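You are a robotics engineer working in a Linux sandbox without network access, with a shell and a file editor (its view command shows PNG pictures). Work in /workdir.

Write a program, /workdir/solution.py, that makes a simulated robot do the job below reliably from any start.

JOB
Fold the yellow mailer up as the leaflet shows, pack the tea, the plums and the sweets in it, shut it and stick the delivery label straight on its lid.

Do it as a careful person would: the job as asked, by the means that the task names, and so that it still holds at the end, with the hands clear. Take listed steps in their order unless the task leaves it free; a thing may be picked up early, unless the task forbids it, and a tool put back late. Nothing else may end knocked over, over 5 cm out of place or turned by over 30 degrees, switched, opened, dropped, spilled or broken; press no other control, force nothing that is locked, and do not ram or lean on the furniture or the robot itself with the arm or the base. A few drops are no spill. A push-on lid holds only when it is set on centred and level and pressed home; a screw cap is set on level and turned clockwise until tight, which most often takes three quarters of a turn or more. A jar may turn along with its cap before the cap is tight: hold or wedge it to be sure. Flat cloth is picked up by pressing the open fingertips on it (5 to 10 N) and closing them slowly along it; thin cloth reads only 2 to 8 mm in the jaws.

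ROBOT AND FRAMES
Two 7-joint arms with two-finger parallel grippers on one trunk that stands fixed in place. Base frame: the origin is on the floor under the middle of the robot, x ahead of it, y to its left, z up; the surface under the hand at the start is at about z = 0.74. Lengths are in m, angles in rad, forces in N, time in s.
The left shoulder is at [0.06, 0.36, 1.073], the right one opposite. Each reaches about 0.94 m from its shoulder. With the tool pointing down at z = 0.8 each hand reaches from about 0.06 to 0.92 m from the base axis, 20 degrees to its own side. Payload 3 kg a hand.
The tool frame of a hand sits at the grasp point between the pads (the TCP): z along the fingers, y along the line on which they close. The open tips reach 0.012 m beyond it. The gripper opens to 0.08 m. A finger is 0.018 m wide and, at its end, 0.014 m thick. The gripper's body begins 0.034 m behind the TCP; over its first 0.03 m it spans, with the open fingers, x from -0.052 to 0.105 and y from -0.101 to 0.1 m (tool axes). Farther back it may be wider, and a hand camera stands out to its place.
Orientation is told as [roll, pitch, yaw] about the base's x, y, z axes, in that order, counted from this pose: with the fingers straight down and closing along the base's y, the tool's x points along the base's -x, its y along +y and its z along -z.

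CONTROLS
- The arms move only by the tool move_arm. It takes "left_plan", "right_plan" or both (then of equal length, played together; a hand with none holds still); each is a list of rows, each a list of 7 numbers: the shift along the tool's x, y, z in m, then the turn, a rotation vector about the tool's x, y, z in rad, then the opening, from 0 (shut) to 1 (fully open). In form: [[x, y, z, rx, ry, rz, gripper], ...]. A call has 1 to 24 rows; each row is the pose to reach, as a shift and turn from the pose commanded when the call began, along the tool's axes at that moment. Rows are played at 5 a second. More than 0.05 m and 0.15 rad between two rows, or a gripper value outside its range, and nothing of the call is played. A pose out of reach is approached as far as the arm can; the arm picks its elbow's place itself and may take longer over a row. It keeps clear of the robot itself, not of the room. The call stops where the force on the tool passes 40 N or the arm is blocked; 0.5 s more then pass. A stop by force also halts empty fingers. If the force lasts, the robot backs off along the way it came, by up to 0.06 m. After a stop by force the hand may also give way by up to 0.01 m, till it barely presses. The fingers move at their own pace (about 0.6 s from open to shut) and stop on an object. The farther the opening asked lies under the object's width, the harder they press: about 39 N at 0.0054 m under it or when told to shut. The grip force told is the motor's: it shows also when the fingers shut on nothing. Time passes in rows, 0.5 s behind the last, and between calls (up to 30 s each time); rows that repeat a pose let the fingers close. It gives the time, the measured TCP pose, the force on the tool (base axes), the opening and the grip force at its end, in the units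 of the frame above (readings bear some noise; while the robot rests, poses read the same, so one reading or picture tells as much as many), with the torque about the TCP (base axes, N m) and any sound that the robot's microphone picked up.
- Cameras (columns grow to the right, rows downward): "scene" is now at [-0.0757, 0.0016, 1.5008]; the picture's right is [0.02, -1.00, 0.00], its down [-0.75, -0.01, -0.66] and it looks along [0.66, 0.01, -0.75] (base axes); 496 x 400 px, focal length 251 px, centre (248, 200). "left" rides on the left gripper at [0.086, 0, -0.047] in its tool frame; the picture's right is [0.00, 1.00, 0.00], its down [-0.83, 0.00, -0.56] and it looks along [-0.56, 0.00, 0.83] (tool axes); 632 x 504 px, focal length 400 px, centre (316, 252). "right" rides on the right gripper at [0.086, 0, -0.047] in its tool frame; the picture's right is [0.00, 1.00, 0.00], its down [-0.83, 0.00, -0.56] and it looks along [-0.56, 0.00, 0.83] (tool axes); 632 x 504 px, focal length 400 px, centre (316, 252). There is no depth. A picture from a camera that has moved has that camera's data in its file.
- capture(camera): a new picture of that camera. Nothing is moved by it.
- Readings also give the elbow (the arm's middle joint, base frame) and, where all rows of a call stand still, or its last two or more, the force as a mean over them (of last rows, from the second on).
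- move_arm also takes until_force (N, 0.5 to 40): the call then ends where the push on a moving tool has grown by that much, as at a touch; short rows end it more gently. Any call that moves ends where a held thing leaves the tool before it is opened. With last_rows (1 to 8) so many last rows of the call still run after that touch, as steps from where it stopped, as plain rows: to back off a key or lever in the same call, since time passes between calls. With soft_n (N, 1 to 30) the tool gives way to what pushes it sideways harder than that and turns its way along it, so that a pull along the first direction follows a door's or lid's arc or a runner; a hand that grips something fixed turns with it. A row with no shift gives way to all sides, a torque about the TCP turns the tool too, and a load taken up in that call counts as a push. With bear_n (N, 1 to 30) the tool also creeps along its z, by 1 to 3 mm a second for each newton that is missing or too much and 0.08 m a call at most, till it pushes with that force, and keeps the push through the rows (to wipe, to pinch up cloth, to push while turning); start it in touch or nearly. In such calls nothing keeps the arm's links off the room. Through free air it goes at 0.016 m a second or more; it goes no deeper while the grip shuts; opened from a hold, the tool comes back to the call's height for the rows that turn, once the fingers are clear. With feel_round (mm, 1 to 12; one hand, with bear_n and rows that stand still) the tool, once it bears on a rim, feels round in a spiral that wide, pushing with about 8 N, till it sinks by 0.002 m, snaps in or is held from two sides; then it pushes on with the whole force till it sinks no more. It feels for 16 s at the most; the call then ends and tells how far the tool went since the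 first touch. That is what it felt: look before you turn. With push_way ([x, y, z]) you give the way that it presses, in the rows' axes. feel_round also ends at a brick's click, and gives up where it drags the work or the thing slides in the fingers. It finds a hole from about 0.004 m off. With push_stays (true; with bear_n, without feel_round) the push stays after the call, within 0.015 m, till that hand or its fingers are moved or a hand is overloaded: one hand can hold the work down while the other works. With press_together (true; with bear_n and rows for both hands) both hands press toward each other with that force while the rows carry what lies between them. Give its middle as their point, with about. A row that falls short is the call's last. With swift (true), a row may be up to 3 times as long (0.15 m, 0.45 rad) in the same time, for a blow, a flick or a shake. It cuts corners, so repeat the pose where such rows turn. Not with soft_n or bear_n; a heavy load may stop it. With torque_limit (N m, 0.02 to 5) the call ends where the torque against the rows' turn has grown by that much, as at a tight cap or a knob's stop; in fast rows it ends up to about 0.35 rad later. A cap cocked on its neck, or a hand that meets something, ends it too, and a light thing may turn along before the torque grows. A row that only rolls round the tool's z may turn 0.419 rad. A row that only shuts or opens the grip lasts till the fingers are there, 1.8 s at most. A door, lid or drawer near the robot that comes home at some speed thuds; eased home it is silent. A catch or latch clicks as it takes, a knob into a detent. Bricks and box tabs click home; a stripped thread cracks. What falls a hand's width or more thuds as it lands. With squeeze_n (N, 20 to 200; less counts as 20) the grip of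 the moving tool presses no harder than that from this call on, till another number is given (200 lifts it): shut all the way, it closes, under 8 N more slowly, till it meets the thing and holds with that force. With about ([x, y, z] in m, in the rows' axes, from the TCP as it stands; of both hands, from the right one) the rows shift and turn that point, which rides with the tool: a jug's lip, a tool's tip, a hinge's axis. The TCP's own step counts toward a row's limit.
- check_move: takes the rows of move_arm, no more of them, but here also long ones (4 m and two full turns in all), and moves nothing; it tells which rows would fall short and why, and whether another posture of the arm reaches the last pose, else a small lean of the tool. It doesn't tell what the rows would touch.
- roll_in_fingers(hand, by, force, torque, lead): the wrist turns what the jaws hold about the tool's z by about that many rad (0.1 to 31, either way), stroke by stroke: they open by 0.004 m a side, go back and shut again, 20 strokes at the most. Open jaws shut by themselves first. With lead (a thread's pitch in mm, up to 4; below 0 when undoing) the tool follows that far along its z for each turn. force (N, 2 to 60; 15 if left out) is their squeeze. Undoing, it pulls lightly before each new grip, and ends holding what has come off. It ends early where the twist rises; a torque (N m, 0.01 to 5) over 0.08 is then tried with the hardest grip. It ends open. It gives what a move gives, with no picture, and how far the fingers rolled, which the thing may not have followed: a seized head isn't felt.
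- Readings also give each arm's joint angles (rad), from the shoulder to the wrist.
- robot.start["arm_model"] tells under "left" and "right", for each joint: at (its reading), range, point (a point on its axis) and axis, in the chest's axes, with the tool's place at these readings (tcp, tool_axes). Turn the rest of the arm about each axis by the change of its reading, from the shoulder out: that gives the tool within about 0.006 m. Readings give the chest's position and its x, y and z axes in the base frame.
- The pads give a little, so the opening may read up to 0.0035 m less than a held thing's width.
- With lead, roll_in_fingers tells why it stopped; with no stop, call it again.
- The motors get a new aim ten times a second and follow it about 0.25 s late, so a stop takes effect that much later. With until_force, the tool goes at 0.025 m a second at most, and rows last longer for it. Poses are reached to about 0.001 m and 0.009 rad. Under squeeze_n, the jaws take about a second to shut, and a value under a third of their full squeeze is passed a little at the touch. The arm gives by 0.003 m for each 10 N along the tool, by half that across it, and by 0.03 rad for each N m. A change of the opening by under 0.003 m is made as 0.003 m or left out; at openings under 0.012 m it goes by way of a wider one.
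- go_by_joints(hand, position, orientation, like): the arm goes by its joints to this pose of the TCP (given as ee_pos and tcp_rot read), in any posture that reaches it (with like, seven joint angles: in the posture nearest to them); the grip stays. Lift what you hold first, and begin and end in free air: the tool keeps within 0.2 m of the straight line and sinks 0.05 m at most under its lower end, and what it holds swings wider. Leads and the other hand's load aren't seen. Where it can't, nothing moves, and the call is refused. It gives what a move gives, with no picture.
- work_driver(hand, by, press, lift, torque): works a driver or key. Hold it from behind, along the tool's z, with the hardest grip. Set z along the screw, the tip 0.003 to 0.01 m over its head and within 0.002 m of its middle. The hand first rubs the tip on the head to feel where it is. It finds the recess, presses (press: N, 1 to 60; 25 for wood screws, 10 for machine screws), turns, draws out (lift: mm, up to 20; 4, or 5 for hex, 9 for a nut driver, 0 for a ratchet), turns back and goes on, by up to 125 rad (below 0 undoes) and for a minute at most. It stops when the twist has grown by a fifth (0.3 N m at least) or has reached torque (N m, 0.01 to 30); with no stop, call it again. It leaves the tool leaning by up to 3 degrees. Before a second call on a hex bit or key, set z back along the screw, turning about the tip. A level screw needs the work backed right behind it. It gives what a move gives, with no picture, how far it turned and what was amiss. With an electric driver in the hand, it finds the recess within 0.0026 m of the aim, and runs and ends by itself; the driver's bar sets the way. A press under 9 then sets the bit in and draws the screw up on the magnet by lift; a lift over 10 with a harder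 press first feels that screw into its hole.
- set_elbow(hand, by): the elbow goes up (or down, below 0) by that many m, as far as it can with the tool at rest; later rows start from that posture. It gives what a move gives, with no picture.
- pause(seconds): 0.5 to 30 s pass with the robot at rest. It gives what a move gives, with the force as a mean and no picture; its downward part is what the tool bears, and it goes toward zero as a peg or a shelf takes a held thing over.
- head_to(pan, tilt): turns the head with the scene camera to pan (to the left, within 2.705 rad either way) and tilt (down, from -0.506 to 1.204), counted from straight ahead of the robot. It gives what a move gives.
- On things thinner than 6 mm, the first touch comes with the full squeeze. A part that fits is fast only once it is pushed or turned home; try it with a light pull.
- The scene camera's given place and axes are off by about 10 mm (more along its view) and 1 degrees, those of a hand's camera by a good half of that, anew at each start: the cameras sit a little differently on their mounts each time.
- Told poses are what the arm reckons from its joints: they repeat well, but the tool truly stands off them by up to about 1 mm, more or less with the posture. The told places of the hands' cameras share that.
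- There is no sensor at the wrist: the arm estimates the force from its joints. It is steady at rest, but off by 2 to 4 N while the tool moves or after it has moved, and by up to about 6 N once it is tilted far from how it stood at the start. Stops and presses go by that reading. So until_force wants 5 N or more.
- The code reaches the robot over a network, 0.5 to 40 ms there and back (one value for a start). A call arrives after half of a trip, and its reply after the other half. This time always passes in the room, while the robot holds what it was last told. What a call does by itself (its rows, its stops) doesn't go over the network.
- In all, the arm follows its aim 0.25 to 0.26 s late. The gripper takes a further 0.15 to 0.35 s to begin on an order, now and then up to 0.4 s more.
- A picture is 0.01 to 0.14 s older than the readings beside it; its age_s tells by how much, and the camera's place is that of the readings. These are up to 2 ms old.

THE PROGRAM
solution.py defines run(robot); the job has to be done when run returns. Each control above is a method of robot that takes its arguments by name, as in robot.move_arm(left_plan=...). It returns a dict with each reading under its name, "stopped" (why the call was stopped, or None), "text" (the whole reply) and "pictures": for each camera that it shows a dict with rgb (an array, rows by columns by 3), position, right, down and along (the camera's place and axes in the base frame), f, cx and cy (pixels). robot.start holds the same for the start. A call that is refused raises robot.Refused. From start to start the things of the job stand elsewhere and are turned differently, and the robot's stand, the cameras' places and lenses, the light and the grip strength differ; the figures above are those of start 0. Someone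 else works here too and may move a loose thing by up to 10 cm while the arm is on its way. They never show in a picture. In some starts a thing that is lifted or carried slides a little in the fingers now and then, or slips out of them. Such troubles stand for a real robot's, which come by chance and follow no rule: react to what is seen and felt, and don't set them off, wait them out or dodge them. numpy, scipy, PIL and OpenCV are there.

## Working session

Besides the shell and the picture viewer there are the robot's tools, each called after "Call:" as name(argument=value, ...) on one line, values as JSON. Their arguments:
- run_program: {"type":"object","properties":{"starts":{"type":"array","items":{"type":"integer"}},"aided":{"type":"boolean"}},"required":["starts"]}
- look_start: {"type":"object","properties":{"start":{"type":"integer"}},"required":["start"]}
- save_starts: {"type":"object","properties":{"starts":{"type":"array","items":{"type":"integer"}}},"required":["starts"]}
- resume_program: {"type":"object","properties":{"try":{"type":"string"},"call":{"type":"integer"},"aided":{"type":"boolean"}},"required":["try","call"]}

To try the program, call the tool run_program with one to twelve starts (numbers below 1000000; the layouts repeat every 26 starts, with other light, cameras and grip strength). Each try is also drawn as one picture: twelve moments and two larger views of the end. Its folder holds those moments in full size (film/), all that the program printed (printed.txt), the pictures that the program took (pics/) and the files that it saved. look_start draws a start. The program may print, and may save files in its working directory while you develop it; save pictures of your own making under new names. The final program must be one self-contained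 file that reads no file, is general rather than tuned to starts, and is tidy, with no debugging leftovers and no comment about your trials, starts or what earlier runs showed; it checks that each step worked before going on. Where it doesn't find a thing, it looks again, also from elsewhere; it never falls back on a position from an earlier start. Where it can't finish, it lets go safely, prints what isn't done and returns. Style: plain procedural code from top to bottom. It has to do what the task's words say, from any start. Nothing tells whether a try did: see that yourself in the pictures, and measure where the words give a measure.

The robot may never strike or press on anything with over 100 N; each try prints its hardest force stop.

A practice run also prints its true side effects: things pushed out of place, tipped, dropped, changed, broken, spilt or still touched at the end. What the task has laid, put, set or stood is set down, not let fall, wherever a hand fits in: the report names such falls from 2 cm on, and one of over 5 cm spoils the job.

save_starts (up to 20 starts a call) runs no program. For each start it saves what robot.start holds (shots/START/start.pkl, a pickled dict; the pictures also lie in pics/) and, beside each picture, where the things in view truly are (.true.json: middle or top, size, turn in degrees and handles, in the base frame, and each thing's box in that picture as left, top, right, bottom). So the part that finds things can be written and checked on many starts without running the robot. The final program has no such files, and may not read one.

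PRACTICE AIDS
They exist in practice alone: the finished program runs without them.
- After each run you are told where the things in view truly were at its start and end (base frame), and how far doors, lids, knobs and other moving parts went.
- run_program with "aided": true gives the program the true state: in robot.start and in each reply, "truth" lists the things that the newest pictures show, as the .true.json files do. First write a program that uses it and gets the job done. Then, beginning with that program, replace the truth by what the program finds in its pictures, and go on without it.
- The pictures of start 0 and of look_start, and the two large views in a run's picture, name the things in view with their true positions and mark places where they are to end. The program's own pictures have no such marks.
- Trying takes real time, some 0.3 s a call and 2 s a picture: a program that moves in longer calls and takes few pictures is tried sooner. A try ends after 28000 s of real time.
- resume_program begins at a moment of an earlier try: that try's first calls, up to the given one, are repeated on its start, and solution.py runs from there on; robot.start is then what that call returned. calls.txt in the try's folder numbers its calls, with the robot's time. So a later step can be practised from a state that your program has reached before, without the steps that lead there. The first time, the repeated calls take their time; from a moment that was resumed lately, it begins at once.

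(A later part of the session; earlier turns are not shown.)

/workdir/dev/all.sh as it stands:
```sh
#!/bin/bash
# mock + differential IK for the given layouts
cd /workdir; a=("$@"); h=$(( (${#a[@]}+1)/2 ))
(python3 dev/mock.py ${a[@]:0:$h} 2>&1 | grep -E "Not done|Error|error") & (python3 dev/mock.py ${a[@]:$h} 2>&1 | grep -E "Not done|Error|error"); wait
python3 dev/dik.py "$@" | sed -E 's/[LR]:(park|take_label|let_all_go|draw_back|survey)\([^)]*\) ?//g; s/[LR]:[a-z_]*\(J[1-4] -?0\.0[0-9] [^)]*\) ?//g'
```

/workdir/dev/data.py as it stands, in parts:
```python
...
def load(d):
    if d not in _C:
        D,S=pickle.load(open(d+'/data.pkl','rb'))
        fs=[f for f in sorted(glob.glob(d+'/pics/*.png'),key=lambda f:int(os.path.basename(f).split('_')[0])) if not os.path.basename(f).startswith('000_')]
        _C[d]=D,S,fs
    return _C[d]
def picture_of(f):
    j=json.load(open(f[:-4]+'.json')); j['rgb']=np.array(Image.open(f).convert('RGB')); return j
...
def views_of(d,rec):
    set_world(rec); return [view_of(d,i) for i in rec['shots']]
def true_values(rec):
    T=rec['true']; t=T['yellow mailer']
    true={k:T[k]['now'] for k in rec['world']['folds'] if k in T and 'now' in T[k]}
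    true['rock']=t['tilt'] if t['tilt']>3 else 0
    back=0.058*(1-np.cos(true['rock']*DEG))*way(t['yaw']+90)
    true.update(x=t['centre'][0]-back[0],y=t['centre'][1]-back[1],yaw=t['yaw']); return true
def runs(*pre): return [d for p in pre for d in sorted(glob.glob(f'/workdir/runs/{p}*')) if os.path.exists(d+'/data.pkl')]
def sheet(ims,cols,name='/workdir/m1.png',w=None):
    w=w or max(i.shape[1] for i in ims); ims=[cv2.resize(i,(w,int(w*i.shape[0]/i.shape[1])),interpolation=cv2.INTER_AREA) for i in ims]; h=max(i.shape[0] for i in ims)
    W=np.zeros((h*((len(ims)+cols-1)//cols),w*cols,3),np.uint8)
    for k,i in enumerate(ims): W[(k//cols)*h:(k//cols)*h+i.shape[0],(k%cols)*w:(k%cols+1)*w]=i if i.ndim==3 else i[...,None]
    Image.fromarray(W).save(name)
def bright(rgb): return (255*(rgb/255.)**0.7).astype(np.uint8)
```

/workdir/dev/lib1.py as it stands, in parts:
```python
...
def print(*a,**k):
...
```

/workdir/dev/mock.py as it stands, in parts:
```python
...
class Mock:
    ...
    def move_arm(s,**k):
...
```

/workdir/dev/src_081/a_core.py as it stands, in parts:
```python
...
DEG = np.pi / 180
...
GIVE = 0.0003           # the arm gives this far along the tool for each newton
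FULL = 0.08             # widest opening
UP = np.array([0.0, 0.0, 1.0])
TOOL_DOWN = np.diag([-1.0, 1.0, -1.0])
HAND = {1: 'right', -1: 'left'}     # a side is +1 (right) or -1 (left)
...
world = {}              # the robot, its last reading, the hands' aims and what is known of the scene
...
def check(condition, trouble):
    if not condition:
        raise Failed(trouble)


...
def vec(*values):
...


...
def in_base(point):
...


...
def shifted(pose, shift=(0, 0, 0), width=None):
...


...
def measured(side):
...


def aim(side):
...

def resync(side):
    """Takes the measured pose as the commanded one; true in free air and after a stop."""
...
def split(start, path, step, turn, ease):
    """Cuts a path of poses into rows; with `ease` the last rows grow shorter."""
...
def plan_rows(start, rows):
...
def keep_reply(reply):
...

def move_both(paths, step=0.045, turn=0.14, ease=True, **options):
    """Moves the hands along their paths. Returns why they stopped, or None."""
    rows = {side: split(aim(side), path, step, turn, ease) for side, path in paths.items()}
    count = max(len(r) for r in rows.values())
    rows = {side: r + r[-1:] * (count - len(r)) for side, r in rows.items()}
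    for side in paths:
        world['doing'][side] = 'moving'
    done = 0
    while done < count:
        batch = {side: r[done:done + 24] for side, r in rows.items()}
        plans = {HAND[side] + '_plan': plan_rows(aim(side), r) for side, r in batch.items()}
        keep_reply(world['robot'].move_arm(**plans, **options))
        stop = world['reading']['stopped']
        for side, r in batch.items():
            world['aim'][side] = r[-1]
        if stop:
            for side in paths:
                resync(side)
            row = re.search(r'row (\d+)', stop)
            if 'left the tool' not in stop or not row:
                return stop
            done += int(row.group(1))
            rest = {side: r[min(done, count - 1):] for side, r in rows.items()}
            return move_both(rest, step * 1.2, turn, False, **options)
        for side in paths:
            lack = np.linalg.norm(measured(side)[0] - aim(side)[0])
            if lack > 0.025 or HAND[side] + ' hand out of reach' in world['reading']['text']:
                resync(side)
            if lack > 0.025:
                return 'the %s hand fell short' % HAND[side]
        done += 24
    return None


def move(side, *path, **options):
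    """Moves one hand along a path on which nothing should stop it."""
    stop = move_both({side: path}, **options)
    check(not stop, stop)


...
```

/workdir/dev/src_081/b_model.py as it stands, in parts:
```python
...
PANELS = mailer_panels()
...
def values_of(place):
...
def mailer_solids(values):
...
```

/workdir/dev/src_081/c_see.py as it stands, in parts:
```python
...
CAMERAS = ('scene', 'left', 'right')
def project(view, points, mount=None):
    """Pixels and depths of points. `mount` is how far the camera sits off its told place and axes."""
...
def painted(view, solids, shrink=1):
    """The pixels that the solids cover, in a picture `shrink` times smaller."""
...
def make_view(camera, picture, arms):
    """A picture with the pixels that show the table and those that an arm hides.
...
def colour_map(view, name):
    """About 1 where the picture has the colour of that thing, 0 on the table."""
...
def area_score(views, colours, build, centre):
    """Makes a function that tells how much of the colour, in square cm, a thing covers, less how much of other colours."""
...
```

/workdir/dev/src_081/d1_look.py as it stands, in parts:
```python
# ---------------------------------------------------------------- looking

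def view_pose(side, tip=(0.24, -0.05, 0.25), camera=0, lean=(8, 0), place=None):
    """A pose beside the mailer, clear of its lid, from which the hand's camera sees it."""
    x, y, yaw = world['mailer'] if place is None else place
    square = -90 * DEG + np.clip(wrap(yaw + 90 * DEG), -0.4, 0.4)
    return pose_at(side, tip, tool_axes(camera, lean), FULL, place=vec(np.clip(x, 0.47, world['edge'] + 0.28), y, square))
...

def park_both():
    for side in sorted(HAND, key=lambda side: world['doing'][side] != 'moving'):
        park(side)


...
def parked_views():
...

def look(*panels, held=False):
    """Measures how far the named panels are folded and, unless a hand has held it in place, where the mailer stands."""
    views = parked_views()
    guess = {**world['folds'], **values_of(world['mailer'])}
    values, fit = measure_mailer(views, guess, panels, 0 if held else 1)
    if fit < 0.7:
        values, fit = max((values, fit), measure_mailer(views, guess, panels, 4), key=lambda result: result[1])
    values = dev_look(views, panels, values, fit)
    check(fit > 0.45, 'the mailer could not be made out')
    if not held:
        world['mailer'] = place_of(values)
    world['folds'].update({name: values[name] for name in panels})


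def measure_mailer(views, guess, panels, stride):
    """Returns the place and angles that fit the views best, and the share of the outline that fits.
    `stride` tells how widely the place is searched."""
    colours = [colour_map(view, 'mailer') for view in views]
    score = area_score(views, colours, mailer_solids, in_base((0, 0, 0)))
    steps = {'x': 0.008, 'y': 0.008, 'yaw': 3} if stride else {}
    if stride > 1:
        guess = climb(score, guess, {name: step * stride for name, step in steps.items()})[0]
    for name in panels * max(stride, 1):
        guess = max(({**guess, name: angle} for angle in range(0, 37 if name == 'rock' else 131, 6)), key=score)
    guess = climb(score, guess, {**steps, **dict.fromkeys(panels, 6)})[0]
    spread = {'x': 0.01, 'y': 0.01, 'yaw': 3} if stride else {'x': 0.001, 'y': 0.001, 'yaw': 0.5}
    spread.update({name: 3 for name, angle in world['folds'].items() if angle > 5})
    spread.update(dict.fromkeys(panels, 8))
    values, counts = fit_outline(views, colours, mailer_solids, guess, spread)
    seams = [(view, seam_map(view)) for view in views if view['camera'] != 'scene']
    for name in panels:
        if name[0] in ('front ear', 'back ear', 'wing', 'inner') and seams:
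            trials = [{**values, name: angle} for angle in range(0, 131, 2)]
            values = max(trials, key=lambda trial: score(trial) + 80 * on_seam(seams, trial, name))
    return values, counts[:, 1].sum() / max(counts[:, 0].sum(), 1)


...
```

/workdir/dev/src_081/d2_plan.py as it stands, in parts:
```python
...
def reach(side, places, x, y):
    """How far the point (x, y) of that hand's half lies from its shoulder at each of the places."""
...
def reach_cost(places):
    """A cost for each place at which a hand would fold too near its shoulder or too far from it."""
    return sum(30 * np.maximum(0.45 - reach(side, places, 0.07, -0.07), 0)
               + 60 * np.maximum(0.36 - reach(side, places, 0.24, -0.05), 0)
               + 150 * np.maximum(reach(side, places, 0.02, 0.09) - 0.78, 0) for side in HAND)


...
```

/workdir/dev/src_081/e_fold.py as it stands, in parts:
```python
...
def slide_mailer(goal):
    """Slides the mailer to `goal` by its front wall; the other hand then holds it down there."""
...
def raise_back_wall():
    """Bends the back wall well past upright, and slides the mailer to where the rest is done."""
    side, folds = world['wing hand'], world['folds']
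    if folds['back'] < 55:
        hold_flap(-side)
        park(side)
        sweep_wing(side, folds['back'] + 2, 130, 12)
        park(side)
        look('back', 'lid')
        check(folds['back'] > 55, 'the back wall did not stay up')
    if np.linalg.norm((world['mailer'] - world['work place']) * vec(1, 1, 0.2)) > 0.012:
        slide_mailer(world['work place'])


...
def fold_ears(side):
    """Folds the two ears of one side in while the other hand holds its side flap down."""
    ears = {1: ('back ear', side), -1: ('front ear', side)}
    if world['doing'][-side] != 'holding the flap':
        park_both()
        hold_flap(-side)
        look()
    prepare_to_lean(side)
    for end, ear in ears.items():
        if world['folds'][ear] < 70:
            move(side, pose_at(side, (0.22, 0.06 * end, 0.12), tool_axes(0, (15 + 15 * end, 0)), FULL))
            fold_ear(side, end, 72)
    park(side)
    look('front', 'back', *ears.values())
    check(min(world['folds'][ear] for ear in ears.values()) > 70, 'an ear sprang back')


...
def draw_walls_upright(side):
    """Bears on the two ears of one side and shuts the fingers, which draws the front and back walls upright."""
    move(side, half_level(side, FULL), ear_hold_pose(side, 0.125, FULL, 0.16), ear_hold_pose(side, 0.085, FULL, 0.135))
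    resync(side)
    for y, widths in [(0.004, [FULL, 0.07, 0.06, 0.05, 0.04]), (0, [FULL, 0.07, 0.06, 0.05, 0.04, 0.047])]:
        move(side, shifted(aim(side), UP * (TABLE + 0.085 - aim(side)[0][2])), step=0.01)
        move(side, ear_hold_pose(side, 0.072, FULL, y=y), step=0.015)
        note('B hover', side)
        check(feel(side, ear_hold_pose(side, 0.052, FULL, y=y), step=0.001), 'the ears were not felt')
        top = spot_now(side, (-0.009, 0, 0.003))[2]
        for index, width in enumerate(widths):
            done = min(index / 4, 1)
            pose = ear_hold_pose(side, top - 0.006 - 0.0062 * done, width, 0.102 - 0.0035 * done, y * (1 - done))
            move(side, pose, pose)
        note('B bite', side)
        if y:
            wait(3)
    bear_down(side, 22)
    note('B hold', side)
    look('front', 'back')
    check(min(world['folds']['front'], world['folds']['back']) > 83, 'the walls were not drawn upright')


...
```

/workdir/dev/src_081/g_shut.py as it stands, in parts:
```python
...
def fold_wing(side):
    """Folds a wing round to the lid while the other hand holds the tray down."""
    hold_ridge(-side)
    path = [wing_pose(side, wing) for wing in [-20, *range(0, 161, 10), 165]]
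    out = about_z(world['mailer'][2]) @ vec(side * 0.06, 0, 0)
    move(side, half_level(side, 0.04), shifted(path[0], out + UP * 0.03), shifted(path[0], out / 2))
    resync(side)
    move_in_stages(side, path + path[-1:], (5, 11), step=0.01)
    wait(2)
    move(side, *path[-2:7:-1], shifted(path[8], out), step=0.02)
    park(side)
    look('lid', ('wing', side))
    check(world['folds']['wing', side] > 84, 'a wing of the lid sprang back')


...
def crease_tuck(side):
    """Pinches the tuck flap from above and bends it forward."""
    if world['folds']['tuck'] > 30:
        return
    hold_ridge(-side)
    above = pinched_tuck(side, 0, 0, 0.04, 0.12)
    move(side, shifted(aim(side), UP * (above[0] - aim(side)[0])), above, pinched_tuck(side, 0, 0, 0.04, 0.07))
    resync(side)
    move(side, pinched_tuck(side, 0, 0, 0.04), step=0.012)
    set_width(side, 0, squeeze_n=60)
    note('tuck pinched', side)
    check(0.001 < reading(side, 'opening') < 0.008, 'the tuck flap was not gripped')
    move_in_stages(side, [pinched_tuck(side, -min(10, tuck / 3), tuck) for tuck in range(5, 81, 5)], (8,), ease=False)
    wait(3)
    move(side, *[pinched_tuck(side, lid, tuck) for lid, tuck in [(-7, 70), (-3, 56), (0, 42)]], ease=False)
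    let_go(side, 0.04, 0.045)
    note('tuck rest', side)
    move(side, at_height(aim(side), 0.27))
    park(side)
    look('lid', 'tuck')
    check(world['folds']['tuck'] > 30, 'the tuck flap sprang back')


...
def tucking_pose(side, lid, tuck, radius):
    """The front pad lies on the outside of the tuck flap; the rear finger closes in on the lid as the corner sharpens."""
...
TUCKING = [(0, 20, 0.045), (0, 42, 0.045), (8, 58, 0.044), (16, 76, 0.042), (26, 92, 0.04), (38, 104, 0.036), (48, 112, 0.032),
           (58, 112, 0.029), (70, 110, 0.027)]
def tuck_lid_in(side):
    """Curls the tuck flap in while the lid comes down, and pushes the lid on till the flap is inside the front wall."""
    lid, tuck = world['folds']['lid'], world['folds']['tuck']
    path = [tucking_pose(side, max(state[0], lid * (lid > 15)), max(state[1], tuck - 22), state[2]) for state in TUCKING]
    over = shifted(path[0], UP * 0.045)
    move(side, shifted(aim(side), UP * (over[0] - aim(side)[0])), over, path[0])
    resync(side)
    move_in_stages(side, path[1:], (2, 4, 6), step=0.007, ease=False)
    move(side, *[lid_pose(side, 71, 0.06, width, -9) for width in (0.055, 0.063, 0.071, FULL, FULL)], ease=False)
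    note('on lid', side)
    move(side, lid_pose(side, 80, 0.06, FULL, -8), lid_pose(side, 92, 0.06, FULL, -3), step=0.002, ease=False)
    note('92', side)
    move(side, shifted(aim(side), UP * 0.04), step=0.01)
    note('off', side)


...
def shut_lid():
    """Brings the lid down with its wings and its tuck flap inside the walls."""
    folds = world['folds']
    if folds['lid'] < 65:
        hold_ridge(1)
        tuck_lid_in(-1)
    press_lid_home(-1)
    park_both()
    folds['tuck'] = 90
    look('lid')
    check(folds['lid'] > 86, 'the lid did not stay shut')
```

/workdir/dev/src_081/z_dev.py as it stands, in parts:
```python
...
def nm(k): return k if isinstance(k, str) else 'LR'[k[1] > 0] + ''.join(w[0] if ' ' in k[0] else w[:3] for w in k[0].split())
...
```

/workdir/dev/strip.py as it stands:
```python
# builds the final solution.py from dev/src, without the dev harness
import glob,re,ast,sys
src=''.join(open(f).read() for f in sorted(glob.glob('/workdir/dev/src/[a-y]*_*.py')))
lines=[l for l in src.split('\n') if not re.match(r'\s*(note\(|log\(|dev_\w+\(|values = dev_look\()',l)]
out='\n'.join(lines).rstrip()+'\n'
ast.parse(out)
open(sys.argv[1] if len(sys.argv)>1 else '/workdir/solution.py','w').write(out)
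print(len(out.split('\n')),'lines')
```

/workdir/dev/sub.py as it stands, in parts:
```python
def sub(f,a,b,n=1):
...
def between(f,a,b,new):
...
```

```bash
cd /workdir; cat > /tmp/t_land.py <<'E'
exec(open('/workdir/dev/data.py').read())
ims=[]
for d in runs('080','083'):
    D,S,fs=load(d)
    for rec in D:
        if rec['kind']!='look' or len(rec['shots'])!=2: continue
        for name in rec['panels']:
            if name=='tuck' or (name==('wing',1) and d[-3:] in('531','537','527','t47')):
                vs=views_of(d,rec); g={**world['folds'],**values_of(world['mailer'])}
                cs=[colour_map(v,'mailer') for v in vs]
                sc=area_score(vs,cs,mailer_solids,in_base((0,0,0)))
                a=np.array([sc({**g,name:x}) for x in range(0,131,12)]); 
                print(d[-11:],nm(name),'%.0f'%rec['values'][name],np.round(a-a.max()).astype(int).tolist())
                if (d[-3:],name) in(('527','tuck'),('531',('wing',1))) and len(ims)<4:
                    for v,c in zip(vs,cs):
                        im=bright(v['rgb']); im[v['hidden']]//=2
                        cv2.drawContours(im,cv2.findContours((c>0.5).astype(np.uint8),cv2.RETR_LIST,cv2.CHAIN_APPROX_NONE)[0],-1,(0,255,255),1)
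                        m=painted(v,mailer_solids({**g,**true_values(rec)})); cv2.drawContours(im,cv2.findContours(m.astype(np.uint8),cv2.RETR_LIST,cv2.CHAIN_APPROX_NONE)[0],-1,(255,0,0),1)
                        p=project(v,in_base((0,0.03,0.08)))[0].astype(int); r=60 if v['camera']=='scene' else 170
                        ims.append(im[max(p[1]-r,0):p[1]+r,max(p[0]-r,0):p[0]+r])
sheet(ims,4,'/tmp/land.png',380)
E
python3 /tmp/t_land.py
```

```text
080_start47 Rwin 96 [-64, -47, -29, -28, -23, -17, -14, -5, 0, -2, -2]
83_start520 tuck 45 [-106, -98, -77, -44, -3, -5, -8, -7, -5, -3, 0]
83_start522 tuck 44 [-83, -74, -56, -33, -8, -4, -7, -6, -5, -2, 0]
83_start525 tuck 47 [-103, -86, -69, -38, -15, -6, -8, -4, -4, -2, 0]
83_start527 Rwin 96 [-69, -54, -35, -30, -30, -22, -14, -6, 0, 0, -1]
83_start527 tuck 128 [-45, -31, -23, -17, -2, -7, -9, -7, -4, -2, 0]
83_start528 tuck 42 [-97, -83, -66, -36, -11, -10, -13, -10, -7, -2, 0]
83_start530 tuck 44 [-68, -61, -54, -42, -12, -6, -12, -12, -7, -2, 0]
83_start531 Rwin 18 [-34, -14, 0, 0, 0, 0, 0, 0, 0, 0, 0]
83_start531 Rwin 96 [-38, -16, -1, 0, 0, 0, 0, 0, 0, 0, 0]
83_start532 tuck 45 [-107, -92, -72, -42, -13, -8, -11, -8, -5, -2, 0]
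83_start534 tuck 42 [-89, -78, -60, -38, -9, -7, -10, -10, -6, -3, 0]
83_start535 tuck 44 [-102, -85, -67, -30, -4, -5, -8, -8, -5, -3, 0]
83_start537 Rwin 94 [-36, -15, -1, 0, 0, 0, 0, 0, 0, 0, 0]
83_start537 tuck 32 [-84, -63, -40, -9, -6, -7, -5, -5, -3, -1, 0]
83_start539 tuck 43 [-91, -72, -53, -32, -8, -7, -9, -8, -7, -2, 0]
```

View /tmp/land.png

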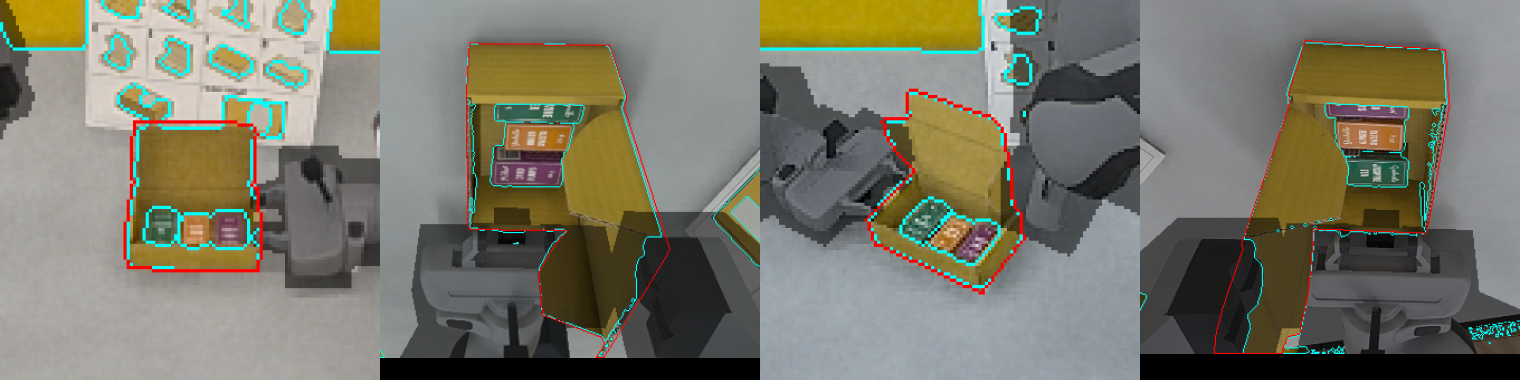

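```bash
cd /workdir; python3 - <<'E'
exec(open('dev/sub.py').read())
between('a_core.py','def move_both(','def move(side','''def move_both(paths, step=0.045, turn=0.14, ease=True, **options):
    """Moves the hands along their paths. Returns why they stopped, or None."""
    rows = {side: split(aim(side), path, step, turn, ease) for side, path in paths.items()}
    count = max(len(r) for r in rows.values())
    rows = {side: r + r[-1:] * (count - len(r)) for side, r in rows.items()}
    done = min(count, MOST_ROWS)
    plans = {HAND[side] + '_plan': plan_rows(aim(side), r[:done]) for side, r in rows.items()}
    keep_reply(world['robot'].move_arm(**plans, **options))
    stop = world['reading']['stopped']
    for side, r in rows.items():
        world['doing'][side], world['aim'][side] = 'moving', r[done - 1]
        lack = np.linalg.norm(measured(side)[0] - aim(side)[0])
        if stop or lack > 0.025 or HAND[side] + ' hand out of reach' in world['reading']['text']:
            resync(side)
        if lack > 0.025:
            stop = stop or 'the %s hand fell short' % HAND[side]
    row = re.search(r'row (\\d+)', stop or '')
    if row and 'left the tool' in stop:
        done = min(int(row.group(1)), count - 1)
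    elif stop or done == count:
        return stop
    return move_both({side: r[done:] for side, r in rows.items()}, min(step * 1.2, 0.046), min(turn * 1.2, 0.142), False, **options)


''')
sub('a_core.py',"""FULL = 0.08             # widest opening
""","""FULL = 0.08             # widest opening
MOST_ROWS = 24          # in one call
""")
# ties between angles go to the expected one
sub('d1_look.py','''def look(*panels, held=False):
    """Measures how far the named panels are folded and, unless a hand has held it in place, where the mailer stands."""
    views = parked_views()
    guess = {**world['folds'], **values_of(world['mailer'])}
''','''def look(*panels, held=False, expected=()):
    """Measures how far the named panels are folded and, unless a hand has held it in place, where the mailer stands.
    Of angles that fit the pictures equally well, those nearest to the `expected` ones are taken."""
    views = parked_views()
    guess = {**world['folds'], **dict(zip(panels, expected)), **values_of(world['mailer'])}
''')
sub('d1_look.py','''    score = area_score(views, colours, mailer_solids, in_base((0, 0, 0)))
    steps = {'x': 0.008, 'y': 0.008, 'yaw': 3} if stride else {}
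''','''    area = area_score(views, colours, mailer_solids, in_base((0, 0, 0)))
    expected = {name: guess[name] for name in panels}

    def score(values):
        return area(values) - DOUBT * sum(abs(values[name] - angle) for name, angle in expected.items())

    steps = {'x': 0.008, 'y': 0.008, 'yaw': 3} if stride else {}
''')
sub('d1_look.py','''# ---------------------------------------------------------------- looking

''','''# ---------------------------------------------------------------- looking

DOUBT = 0.06            # square cm of better fit that each degree off the expected angle has to bring


''')
sub('e_fold.py',"""    look('front', 'back', *ears.values())
""","""    look('front', 'back', *ears.values(), expected=(63, 63, 82, 82))
""")
sub('e_fold.py',"""    look('front', 'back')
    check(min(""","""    look('front', 'back', expected=(89, 89))
    check(min(""")
sub('e_fold.py',"""        slide_mailer(world['work place'])
""","""        park_both()
        slide_mailer(world['work place'])
""")
sub('g_shut.py',"look('lid', ('wing', side))","look('lid', ('wing', side), expected=(0, 94))")
sub('g_shut.py',"    look('lid', 'tuck')","    look('lid', 'tuck', expected=(0, 42))")
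sub('g_shut.py',"""    look('lid')
""","""    look('lid', expected=(90,))
""")
sub('g_shut.py',"""    lid, tuck = world['folds']['lid'], world['folds']['tuck']
    path = [tucking_pose(side, max(state[0], lid * (lid > 15)), max(state[1], tuck - 22), state[2]) for state in TUCKING]
""","""    rest = world['folds']['lid']
    path = [tucking_pose(side, max(lid, rest * (rest > 15)), tuck, radius) for lid, tuck, radius in TUCKING]
""")
sub('g_shut.py',"shifted(path[0], out + UP * 0.03), shifted(path[0], out / 2))","shifted(path[0], out * 0.7 + UP * 0.03), shifted(path[0], out / 2))")
sub('d2_plan.py',"""               + 150 * np.maximum(reach(side, places, 0.02, 0.09) - 0.78, 0) for side in HAND)""","""               + 150 * np.maximum(reach(side, places, 0.02, 0.09) - 0.78, 0)
               + 60 * np.maximum(reach(side, places, 0.4, 0.06) - 0.725, 0) for side in HAND)""")
E
cat > /tmp/t_exp.py <<'E'
exec(open('/workdir/dev/data.py').read())
import multiprocessing as mp
def one(d):
    global DOUBT
    D,S,fs=load(d); out=[]
    for rec in D:
        if rec['kind']!='look' or not rec['panels'] or rec['panels']==('rock',): continue
        p=rec['panels']; vs=views_of(d,rec); true=true_values(rec); n=len(vs)
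        exp=()
        if len(p)==4 and p[2][0]=='back ear' or len(p)==4 and p[3][0]=='front ear': exp=(63,63,82,82)
        if p==('front','back') and n==2: exp=(89,89)
        if len(p)==2 and p[1][0]=='wing' and n==2: exp=(0,94)
        if p==('lid','tuck') and n==2: exp=(0,42)
        if p==('lid',): exp=(90,)
        g={**world['folds'],**dict(zip(p,exp)),**values_of(world['mailer'])}
        res=[]
        for DOUBT in (0.06,0.15):
            res.append(measure_mailer(vs,g,p,1)[0])
        for k in p:
            if k not in true: continue
            t=true[k]+(true.get(('top',k[1]),0) if k[0]=='inner' else 0)
            out.append((d[-3:],rec['call'],nm(k),n,t,rec['values'][k]-t,*[r[k]-t for r in res]))
    return out
with mp.Pool(os.cpu_count()) as pool: R=sum(pool.map(one,runs('080','083')),[])
for k in sorted({r[2] for r in R}):
    e=np.array([r[5:] for r in R if r[2]==k]); print(k,len(e),'mean',np.round(e.mean(0),1),'n>10',(abs(e)>10).sum(0),'min',e.min(0).round(),'max',e.max(0).round())
E
nproc; time python3 /tmp/t_exp.py
```

```text
2
Lbe 21 mean [1.5 1.5 1.4] n>10 [0 0 0] min [-0. -0. -0.] max [3. 3. 3.]
Lfe 21 mean [0.9 0.9 0.9] n>10 [0 0 0] min [-0. -0. -0.] max [2. 2. 2.]
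Linn 24 mean [2.2 2.3 3.3] n>10 [1 1 1] min [-23. -21.  -2.] max [ 8.  8. 10.]
Lout 45 mean [ 0.5  0.4 -0.1] n>10 [1 1 0] min [-2. -2. -2.] max [23. 22.  2.]
Lwin 20 mean [3.1 3.  2.1] n>10 [0 0 0] min [-2. -2. -2.] max [10. 10.  6.]
Rbe 21 mean [2. 2. 2.] n>10 [0 0 0] min [0. 0. 0.] max [3. 3. 3.]
Rfe 21 mean [2.  1.9 1.9] n>10 [0 0 0] min [1. 0. 0.] max [4. 4. 4.]
Rinn 26 mean [-0.  -0.2 -0.2] n>10 [1 1 1] min [-41. -35. -35.] max [6. 4. 4.]
Rout 47 mean [1.  0.9 0.9] n>10 [1 1 1] min [-1. -1. -1.] max [36. 32. 32.]
Rwin 23 mean [-2.3  0.9  0.7] n>10 [1 0 0] min [-76.  -2.  -2.] max [4. 4. 4.]
back 114 mean [0.9 0.9 0.9] n>10 [0 0 0] min [-0. -0. -0.] max [3. 3. 3.]
front 133 mean [5.1 3.2 2.5] n>10 [15  6  0] min [1. 1. 1.] max [37. 25.  8.]
lid 98 mean [ 0.3 -0.8 -0.9] n>10 [4 0 0] min [-4. -5. -6.] max [21.  9.  2.]
rock 22 mean [0.1 0.1 0.1] n>10 [0 0 0] min [-1. -1. -1.] max [1. 1. 1.]
tuck 13 mean [ 6.9 14.3  8.6] n>10 [2 2 1] min [-11.  -3.  -3.] max [86. 84. 94.]
real	2m4.652s
user	3m35.835s
sys	0m1.966s
```

```bash
cd /workdir; sed -i 's/^DOUBT = 0.06 /DOUBT = 0.15 /' dev/src/d1_look.py; cat > /tmp/t_false.py <<'E'
exec(open('/workdir/dev/data.py').read())
import multiprocessing as mp
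def one(d):
    D,S,fs=load(d); out=[]; seen=set()
    for rec in D:
        if rec['kind']!='look' or len(rec['shots'])!=2: continue
        true=true_values(rec); f=rec['world']['folds']; tests=[]
        doing=rec['world']['doing']
        for s in HAND:
            if doing[-s]=='holding the ridge' and f['wing',s]==0 and not rec['panels']: tests.append((('lid',('wing',s)),(0,94)))
            if doing[-s]=='holding the flap' and f['back']>55 and f['front ear',s]==0 and not rec['panels']: tests.append((('front','back',('back ear',s),('front ear',s)),(63,63,82,82)))
        if doing[1]=='holding the ridge' and f['wing',1]>80 and rec['panels']==('lid',('wing',-1)): tests.append((('lid','tuck'),(0,42))); 
        for p,exp in tests:
            if p in seen: continue
            seen.add(p); vs=views_of(d,rec)
            g={**world['folds'],**{k:rec['values'][k] for k in rec['panels']},**dict(zip(p,exp)),**values_of(world['mailer'])}
            r=measure_mailer(vs,g,p,1)[0]
            out+=[(nm(k),r[k]) for k in p if k not in('front','back','lid')]
    return out
with mp.Pool(2) as pool: R=sum(pool.map(one,runs('083')),[])
for k in sorted({r[0] for r in R}): print(k,'unfolded reads',[round(r[1]) for r in R if r[0]==k])
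# the lid that stood ajar
d='/workdir/runs/081_start280/pics/'
world.clear(); world.update(edge=0.35,greys={},mounts={c:np.zeros(6) for c in CAMERAS},mailer=vec(0.5,0.02,-95*DEG),folds={**dict.fromkeys(PANELS,89.),'base':0,'rock':0,'tuck':90})
vs=[make_view(n.split('_')[1],picture_of(d+n+'.png'),[]) for n in('590_scene','591_right','592_left')]
print('ajar lid (75) reads',measure_mailer(vs,{**world['folds'],'lid':90,**values_of(world['mailer'])},('lid',),1)[0]['lid'])
E
python3 /tmp/t_false.py
```

```text
Lbe unfolded reads [2, 0, 0, 0]
Lfe unfolded reads [0, 84, 0, 0]
Lwin unfolded reads [2, 0, 0, 2, 0, 2, 2, 0, 0, 4, 0, 2]
Rbe unfolded reads [2, 0, 0, 2, 0, 0, 0, 0, 0]
Rfe unfolded reads [0, 0, 0, 0, 0, 0, 0, 0, 0]
Rwin unfolded reads [0, 0, 0, 0, 0, 0, 0, 0, 2, 0, 0, 2]
tuck unfolded reads [5, 7, 4, 4, 5, 2, 5, 3, 2, 3, 2]
ajar lid (75) reads 74.2351205845758
```

```bash
cd /workdir; awk '/DONE folding the ears/{n++} n>=2' runs/083_start530/log.txt | sed -n '2,60p' | grep -E "flap|raised|down|bent| up|B hold|corner|beside|FAILED|LOOK|B bite" | cut -c1-175 | head -24; echo; awk '/DONE folding the ears/{n++} n>=2' runs/083_start531/log.txt | sed -n '2,60p' | grep -E "flap|raised|down|bent| up|B hold|corner|beside|level|t0:|z30|press0|FAILED" | cut -c1-150 | head -16
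```

```text
t456 c253 LOOK3 fit0.96 at 0.555 0.162 -96 err[-0.8,-1.4,-0.0]  || 
t472 c261 flap 42: M[-4,1,0]t0 Rinn=8 Rtop=9 Rout=31 | l[-2,-3,4]w3.0 r[0,0,1]w30.3 
t473 c262 flap up: M[-5,2,1]t0 Rinn=11 Rtop=12 Rout=22 | l[-4,-4,1]w3.0 r[2,-1,4]w16.5 
t477 c264 raised: M[-6,2,1]t0 Rinn=5 Rtop=7 Rout=71 | l[-4,-3,2]w3.0 r[6,-2,13]w3.0 
t479 c265 down: M[-6,2,1]t0 Rinn=13 Rtop=13 Rout=24 | l[-4,-3,2]w3.0 r[3,1,6]w2.7 
t482 c266 bent: M[-2,2,0]t0 Rinn=91 Rtop=10 Rout=5 | l[5,-2,0]w3.0 r[-5,-3,1]w2.7 
t488 c268 up: M[-5,2,0]t0 Rinn=46 Rtop=2 Rout=67 | l[-1,-1,2]w3.0 r[4,-1,7]w2.4 
t498 c272 flap rest: M[4,0,-2]t5 Lout=5 Rinn=40 Rtop=-1 Rout=34 | l[3,-4,8]w2.7 r[0,-1,1]w30.6 
t510 c281 LOOK3 fit0.87 at 0.554 0.158 -97 err[-0.3,-1.2,0.3] Rout=32+4 Rinn=41-11 || Lout=0 Rout=32
t527 c291 B bite: M[-1,0,-0]t0 Lbe=89 Lfe=90 lid=-1 back=84 front=88 | l[-3,-3,17]w39.0 
t543 c301 B bite: M[0,4,-0]t0 back=88 front=89 | l[0,-4,2]w46.8 
t545 c302 B hold: M[0,4,-0]t0 front=90 | l[-1,-3,23]w45.6 
t545 c304 LOOK2 fit0.93 at 0.558 0.156 -97 err[-0.9,-1.3,-0.4] front=90+34 back=88+1 || 
t549 c305 corner: M[-1,1,0]t0 | l[-1,-3,22]w45.6 r[-2,-1,3]w60.0 
t553 c306 outer up: M[-1,1,0]t0 Rfe=87 Rinn=66 Rtop=4 Rout=46 | l[0,-2,22]w45.6 r[2,0,3]w60.0 
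   FAILED fold_side_wall (1,) Failed("stopped in row 6 (right hand): the force on the tool changed by as much as was asked; the commanded pose now lies on the row's line, as f
t566 c317 LOOK3 fit0.96 at 0.558 0.157 -98 err[-1.2,-0.7,0.4] front=77+2 back=73+1 Rout=32-0 Rinn=56+2 Lfe=73+9 || Lbe=78 Lfe=73 Rfe=85 Rinn=56 Rtop=1 back=73 Rout=32 front=77
t581 c324 raised: M[-2,-0,1]t0 Rinn=12 Rtop=-3 Rout=74 | l[-2,-3,0]w3.0 r[2,1,4]w2.7 
t583 c325 down: M[-2,-0,1]t0 Rinn=25 Rout=28 Rbe=84 | l[-1,-2,-1]w3.0 r[1,0,3]w2.7 
t586 c326 bent: M[-1,0,-0]t0 Rinn=91 Rtop=6 Rout=10 | l[5,-1,2]w3.0 r[-3,0,1]w3.0 
t592 c328 up: M[-2,-0,-0]t0 Rinn=40 Rtop=2 Rout=73 | l[0,-4,1]w3.0 r[2,0,3]w2.7 
t602 c332 flap rest: M[-2,-0,1]t0 Rinn=45 Rout=38 | l[1,-2,-1]w3.0 r[0,0,1]w29.7 
t613 c341 LOOK3 fit0.94 at 0.557 0.158 -97 err[-1.0,-1.4,-0.3] Rout=38-0 Rinn=45+3 Lfe=73+8 || back=71
t630 c351 B bite: M[-1,1,-1]t0 Lbe=84 Lfe=77 back=92 front=89 | l[-3,-4,14]w39.3 

t459 c250 flap 42: M[-2,-0,-0]t0 Rout=29 Rtop=12 Rinn=10 | l[-1,-1,6]w2.9 r[0,0,-2]w30.6 
t461 c251 flap up: M[-3,0,-0]t0 Rout=18 Rtop=16 Rinn=15 | l[-3,-1,6]w2.9 r[5,0,3]w16.7 
t464 c253 raised: M[-3,-0,-0]t0 Rout=73 Rtop=7 Rinn=3 | l[-3,-1,5]w2.9 r[3,-1,8]w2.9 
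t466 c254 down: M[-3,0,-0]t0 Rout=25 Rtop=13 Rinn=11 | l[-3,-1,5]w2.9 r[2,-1,4]w2.9 
t469 c255 bent: M[-0,-1,-0]t0 Rout=8 Rinn=85 | l[2,-2,5]w2.9 r[-4,-2,2]w2.9 
t475 c257 up: M[-3,-0,-0]t0 Rout=70 Rtop=5 Rinn=41 | l[-2,0,3]w2.9 r[2,-2,5]w2.9 
t485 c261 flap rest: M[-2,-0,-0]t0 Rout=36 Rinn=48 | l[-2,-1,4]w2.9 r[-2,0,-1]w29.8 
t535 c292 B hold: M[3,2,-0]t0 front=91 | l[0,-1,21]w45.8 
t539 c295 corner: M[1,-1,0]t0 | l[0,-1,21]w45.8 r[-1,0,0]w59.7 
t544 c296 outer up: M[1,-1,0]t0 Rfe=88 Rout=68 Rtop=8 Rinn=66 | l[0,-1,21]w45.8 r[2,0,0]w59.5 
t546 c297 beside: M[1,-1,0]t0 Rout=74 Rtop=12 Rinn=87 | l[0,-1,21]w45.8 r[2,-1,1]w59.9 
t547 c298 level: M[1,-0,0]t0 Rfe=90 Rout=90 Rinn=83 Rbe=90 | l[-2,-1,21]w45.8 r[7,-2,0]w45.4 
t550 c299 t0: M[1,-0,0]t0 Rtop=14 Rinn=111 | l[-2,-2,22]w46.0 r[4,-1,1]w39.0 
t552 c301 z30: M[-3,0,0]t0 Rtop=16 Lfe=91 Rinn=138 Lbe=88 | l[-1,0,23]w45.8 r[-6,0,4]w25.1 
t559 c305 press0 (89.4 72.2 101.0 tab 84.1 3.7): M[-1,-1,0]t0 Rtop=72 Rinn=101 | l[0,-1,23]w45.8 r[-5,-1,18]w17.3 
   FAILED fold_side_wall (1,) Failed('the tabs did not click home')
```

```bash
cd /workdir; grep -E "press[012]|pinch 0|rolled|eased" runs/083_start531/log.txt | sed -E 's/M\[[^]]*\]t[0-9]+//; s/ [LR][a-z]+=[0-9-]+//g' | cut -c1-135 | grep -E "press[02]|rolled" | head -14; for d in runs/083_* runs/080_*; do echo -n "$(basename $d | cut -c10-): "; awk '/press0/{n=0} /pinch 0/{n++} /rolled/{printf "%d ", n}' $d/log.txt; echo -n "; "; done; echo; dev/all.sh $(seq 0 25) 2>&1 | grep -vE '^[0-9]+ *$' | cut -c1-160
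```

```text
t559 c305 press0 (89.4 72.2 101.0 tab 84.1 3.7):  | l[0,-1,23]w45.8 r[-5,-1,18]w17.3 
t569 c311 press2 4.6 (89.9 70.1 110.0 tab 91.5 3.4):  | l[1,0,22]w45.8 r[-4,-3,26]w20.5 
t580 c317 press2 4.9 (90.0 69.9 110.1 tab 91.4 3.4):  | l[1,-4,22]w46.2 r[-5,-3,26]w20.5 
t591 c323 press2 4.9 (89.9 69.9 110.1 tab 91.4 3.4):  | l[3,-4,23]w46.2 r[-6,-2,27]w20.5 
t602 c329 press2 4.4 (90.0 70.0 110.0 tab 91.4 3.4):  | l[3,-3,21]w46.2 r[-1,-3,27]w20.3 
t614 c335 press2 4.8 (90.0 69.7 110.4 tab 91.5 3.4):  | l[3,-3,21]w46.2 r[-6,-2,24]w20.7 
t616 c336 rolled (51.8 38.9 76.9 tab 75.6 69.6):  | l[2,-2,21]w45.8 r[-2,0,0]w23.8 
t687 c379 press0 (89.8 69.9 106.7 tab 87.8 3.5):  | l[-1,-1,21]w46.5 r[0,-2,20]w18.4 
t698 c385 press2 5.0 (89.6 86.2 94.2 tab 91.4 1.5):  | l[0,-2,22]w46.5 r[-4,-2,22]w20.1 click, click
t704 c388 press2 5.0 (90.4 89.2 91.2 tab 91.4 1.1):  | l[0,-2,22]w46.5 r[4,-2,23]w20.1 
t707 c389 rolled (89.5 88.0 91.3 tab 90.3 1.3):  | l[0,-3,22]w46.5 r[-2,0,0]w24.1 
t790 c431 press0 (89.2 1.4 96.0 tab 37.7 62.4):  | l[6,-3,20]w18.4 r[-4,1,0]w2.9 
t799 c437 press2 4.8 (89.6 1.4 95.1 tab 37.2 63.0):  | l[10,-7,27]w20.1 r[-10,2,-1]w2.9 click, click
t806 c440 press2 5.0 (90.4 1.4 90.9 tab 35.9 66.6):  | l[0,-3,24]w19.9 r[-3,1,-1]w2.9 
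520: 1 1 ; 522: 1 2 ; 525: 1 2 ; 527: 1 2 ; 528: 1 1 ; 530: 1 1 ; 531: 5 1 1 ; 532: 1 2 ; 534: 1 1 ; 535: 1 1 ; 537: 1 2 ; 539: 1 1 ; 26: 2 1 ; 28: 1 2 ; 38: 1 1 ; 40: 1 1 ; 41: 1 1 ; 43: 1 1 ; 45: 1 1 ; 47: 1 2 ; 51: 1 1 ; 
3 R:pinch_front_wall(J6 0.00 J5=0.8) R:slide_mailer(J6 0.03 J5=0.8) L:move_in_stages(J5 0.00 J5=-2.9) 
4 L:move_in_stages(J5 -0.41 J5=-2.8)
6 L:move_in_stages(J5 -0.35 J5=-2.8)
11 L:move_in_stages(J2 -0.39 J5=-2.8) 
16 R:move_in_stages(J6 0.04 J5=0.9) L:move_in_stages(J5 0.04 J5=-2.8)
17 R:move_in_stages(J5 0.03 J5=2.8) R:bear_down(J5 0.06 J5=2.8) L:move_in_stages(J5 0.03 J5=-2.8) R:fold_wing(J5 0.04 J5=2.8) R:hold_ridge(J5 0.00 J5=2.9)
22 R:slide_mailer(J6 0.06 J5=0.5) L:move_in_stages(J5 -0.41 J5=-2.8)
23 L:move_in_stages(J5 -0.43 J5=-2.8)
24 L:lower_into_tray(J2 -0.16 J5=-1.7) 
25 R:move_in_stages(J6 0.03 J5=0.1) 
```

```bash
cd /workdir && cp -r dev/src dev/src_084 && python3 dev/strip.py && wc -l solution.py && grep -n -E "is_packed|dev_|note\(|log\(|truth|open\(|imwrite" solution.py | head; python3 -m pyflakes solution.py 2>/dev/null | head; python3 -c "import ast;ast.parse(open('solution.py').read())"
```

```text
1936 lines
1935 solution.py
411:    sharpness = cv2.morphologyEx(np.log(view['value'] + 0.1), cv2.MORPH_GRADIENT, np.ones((3, 3)))
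675:    grey, light = (saturation < 0.25) & (hidden < 0.5), np.log(value + 0.01)
```

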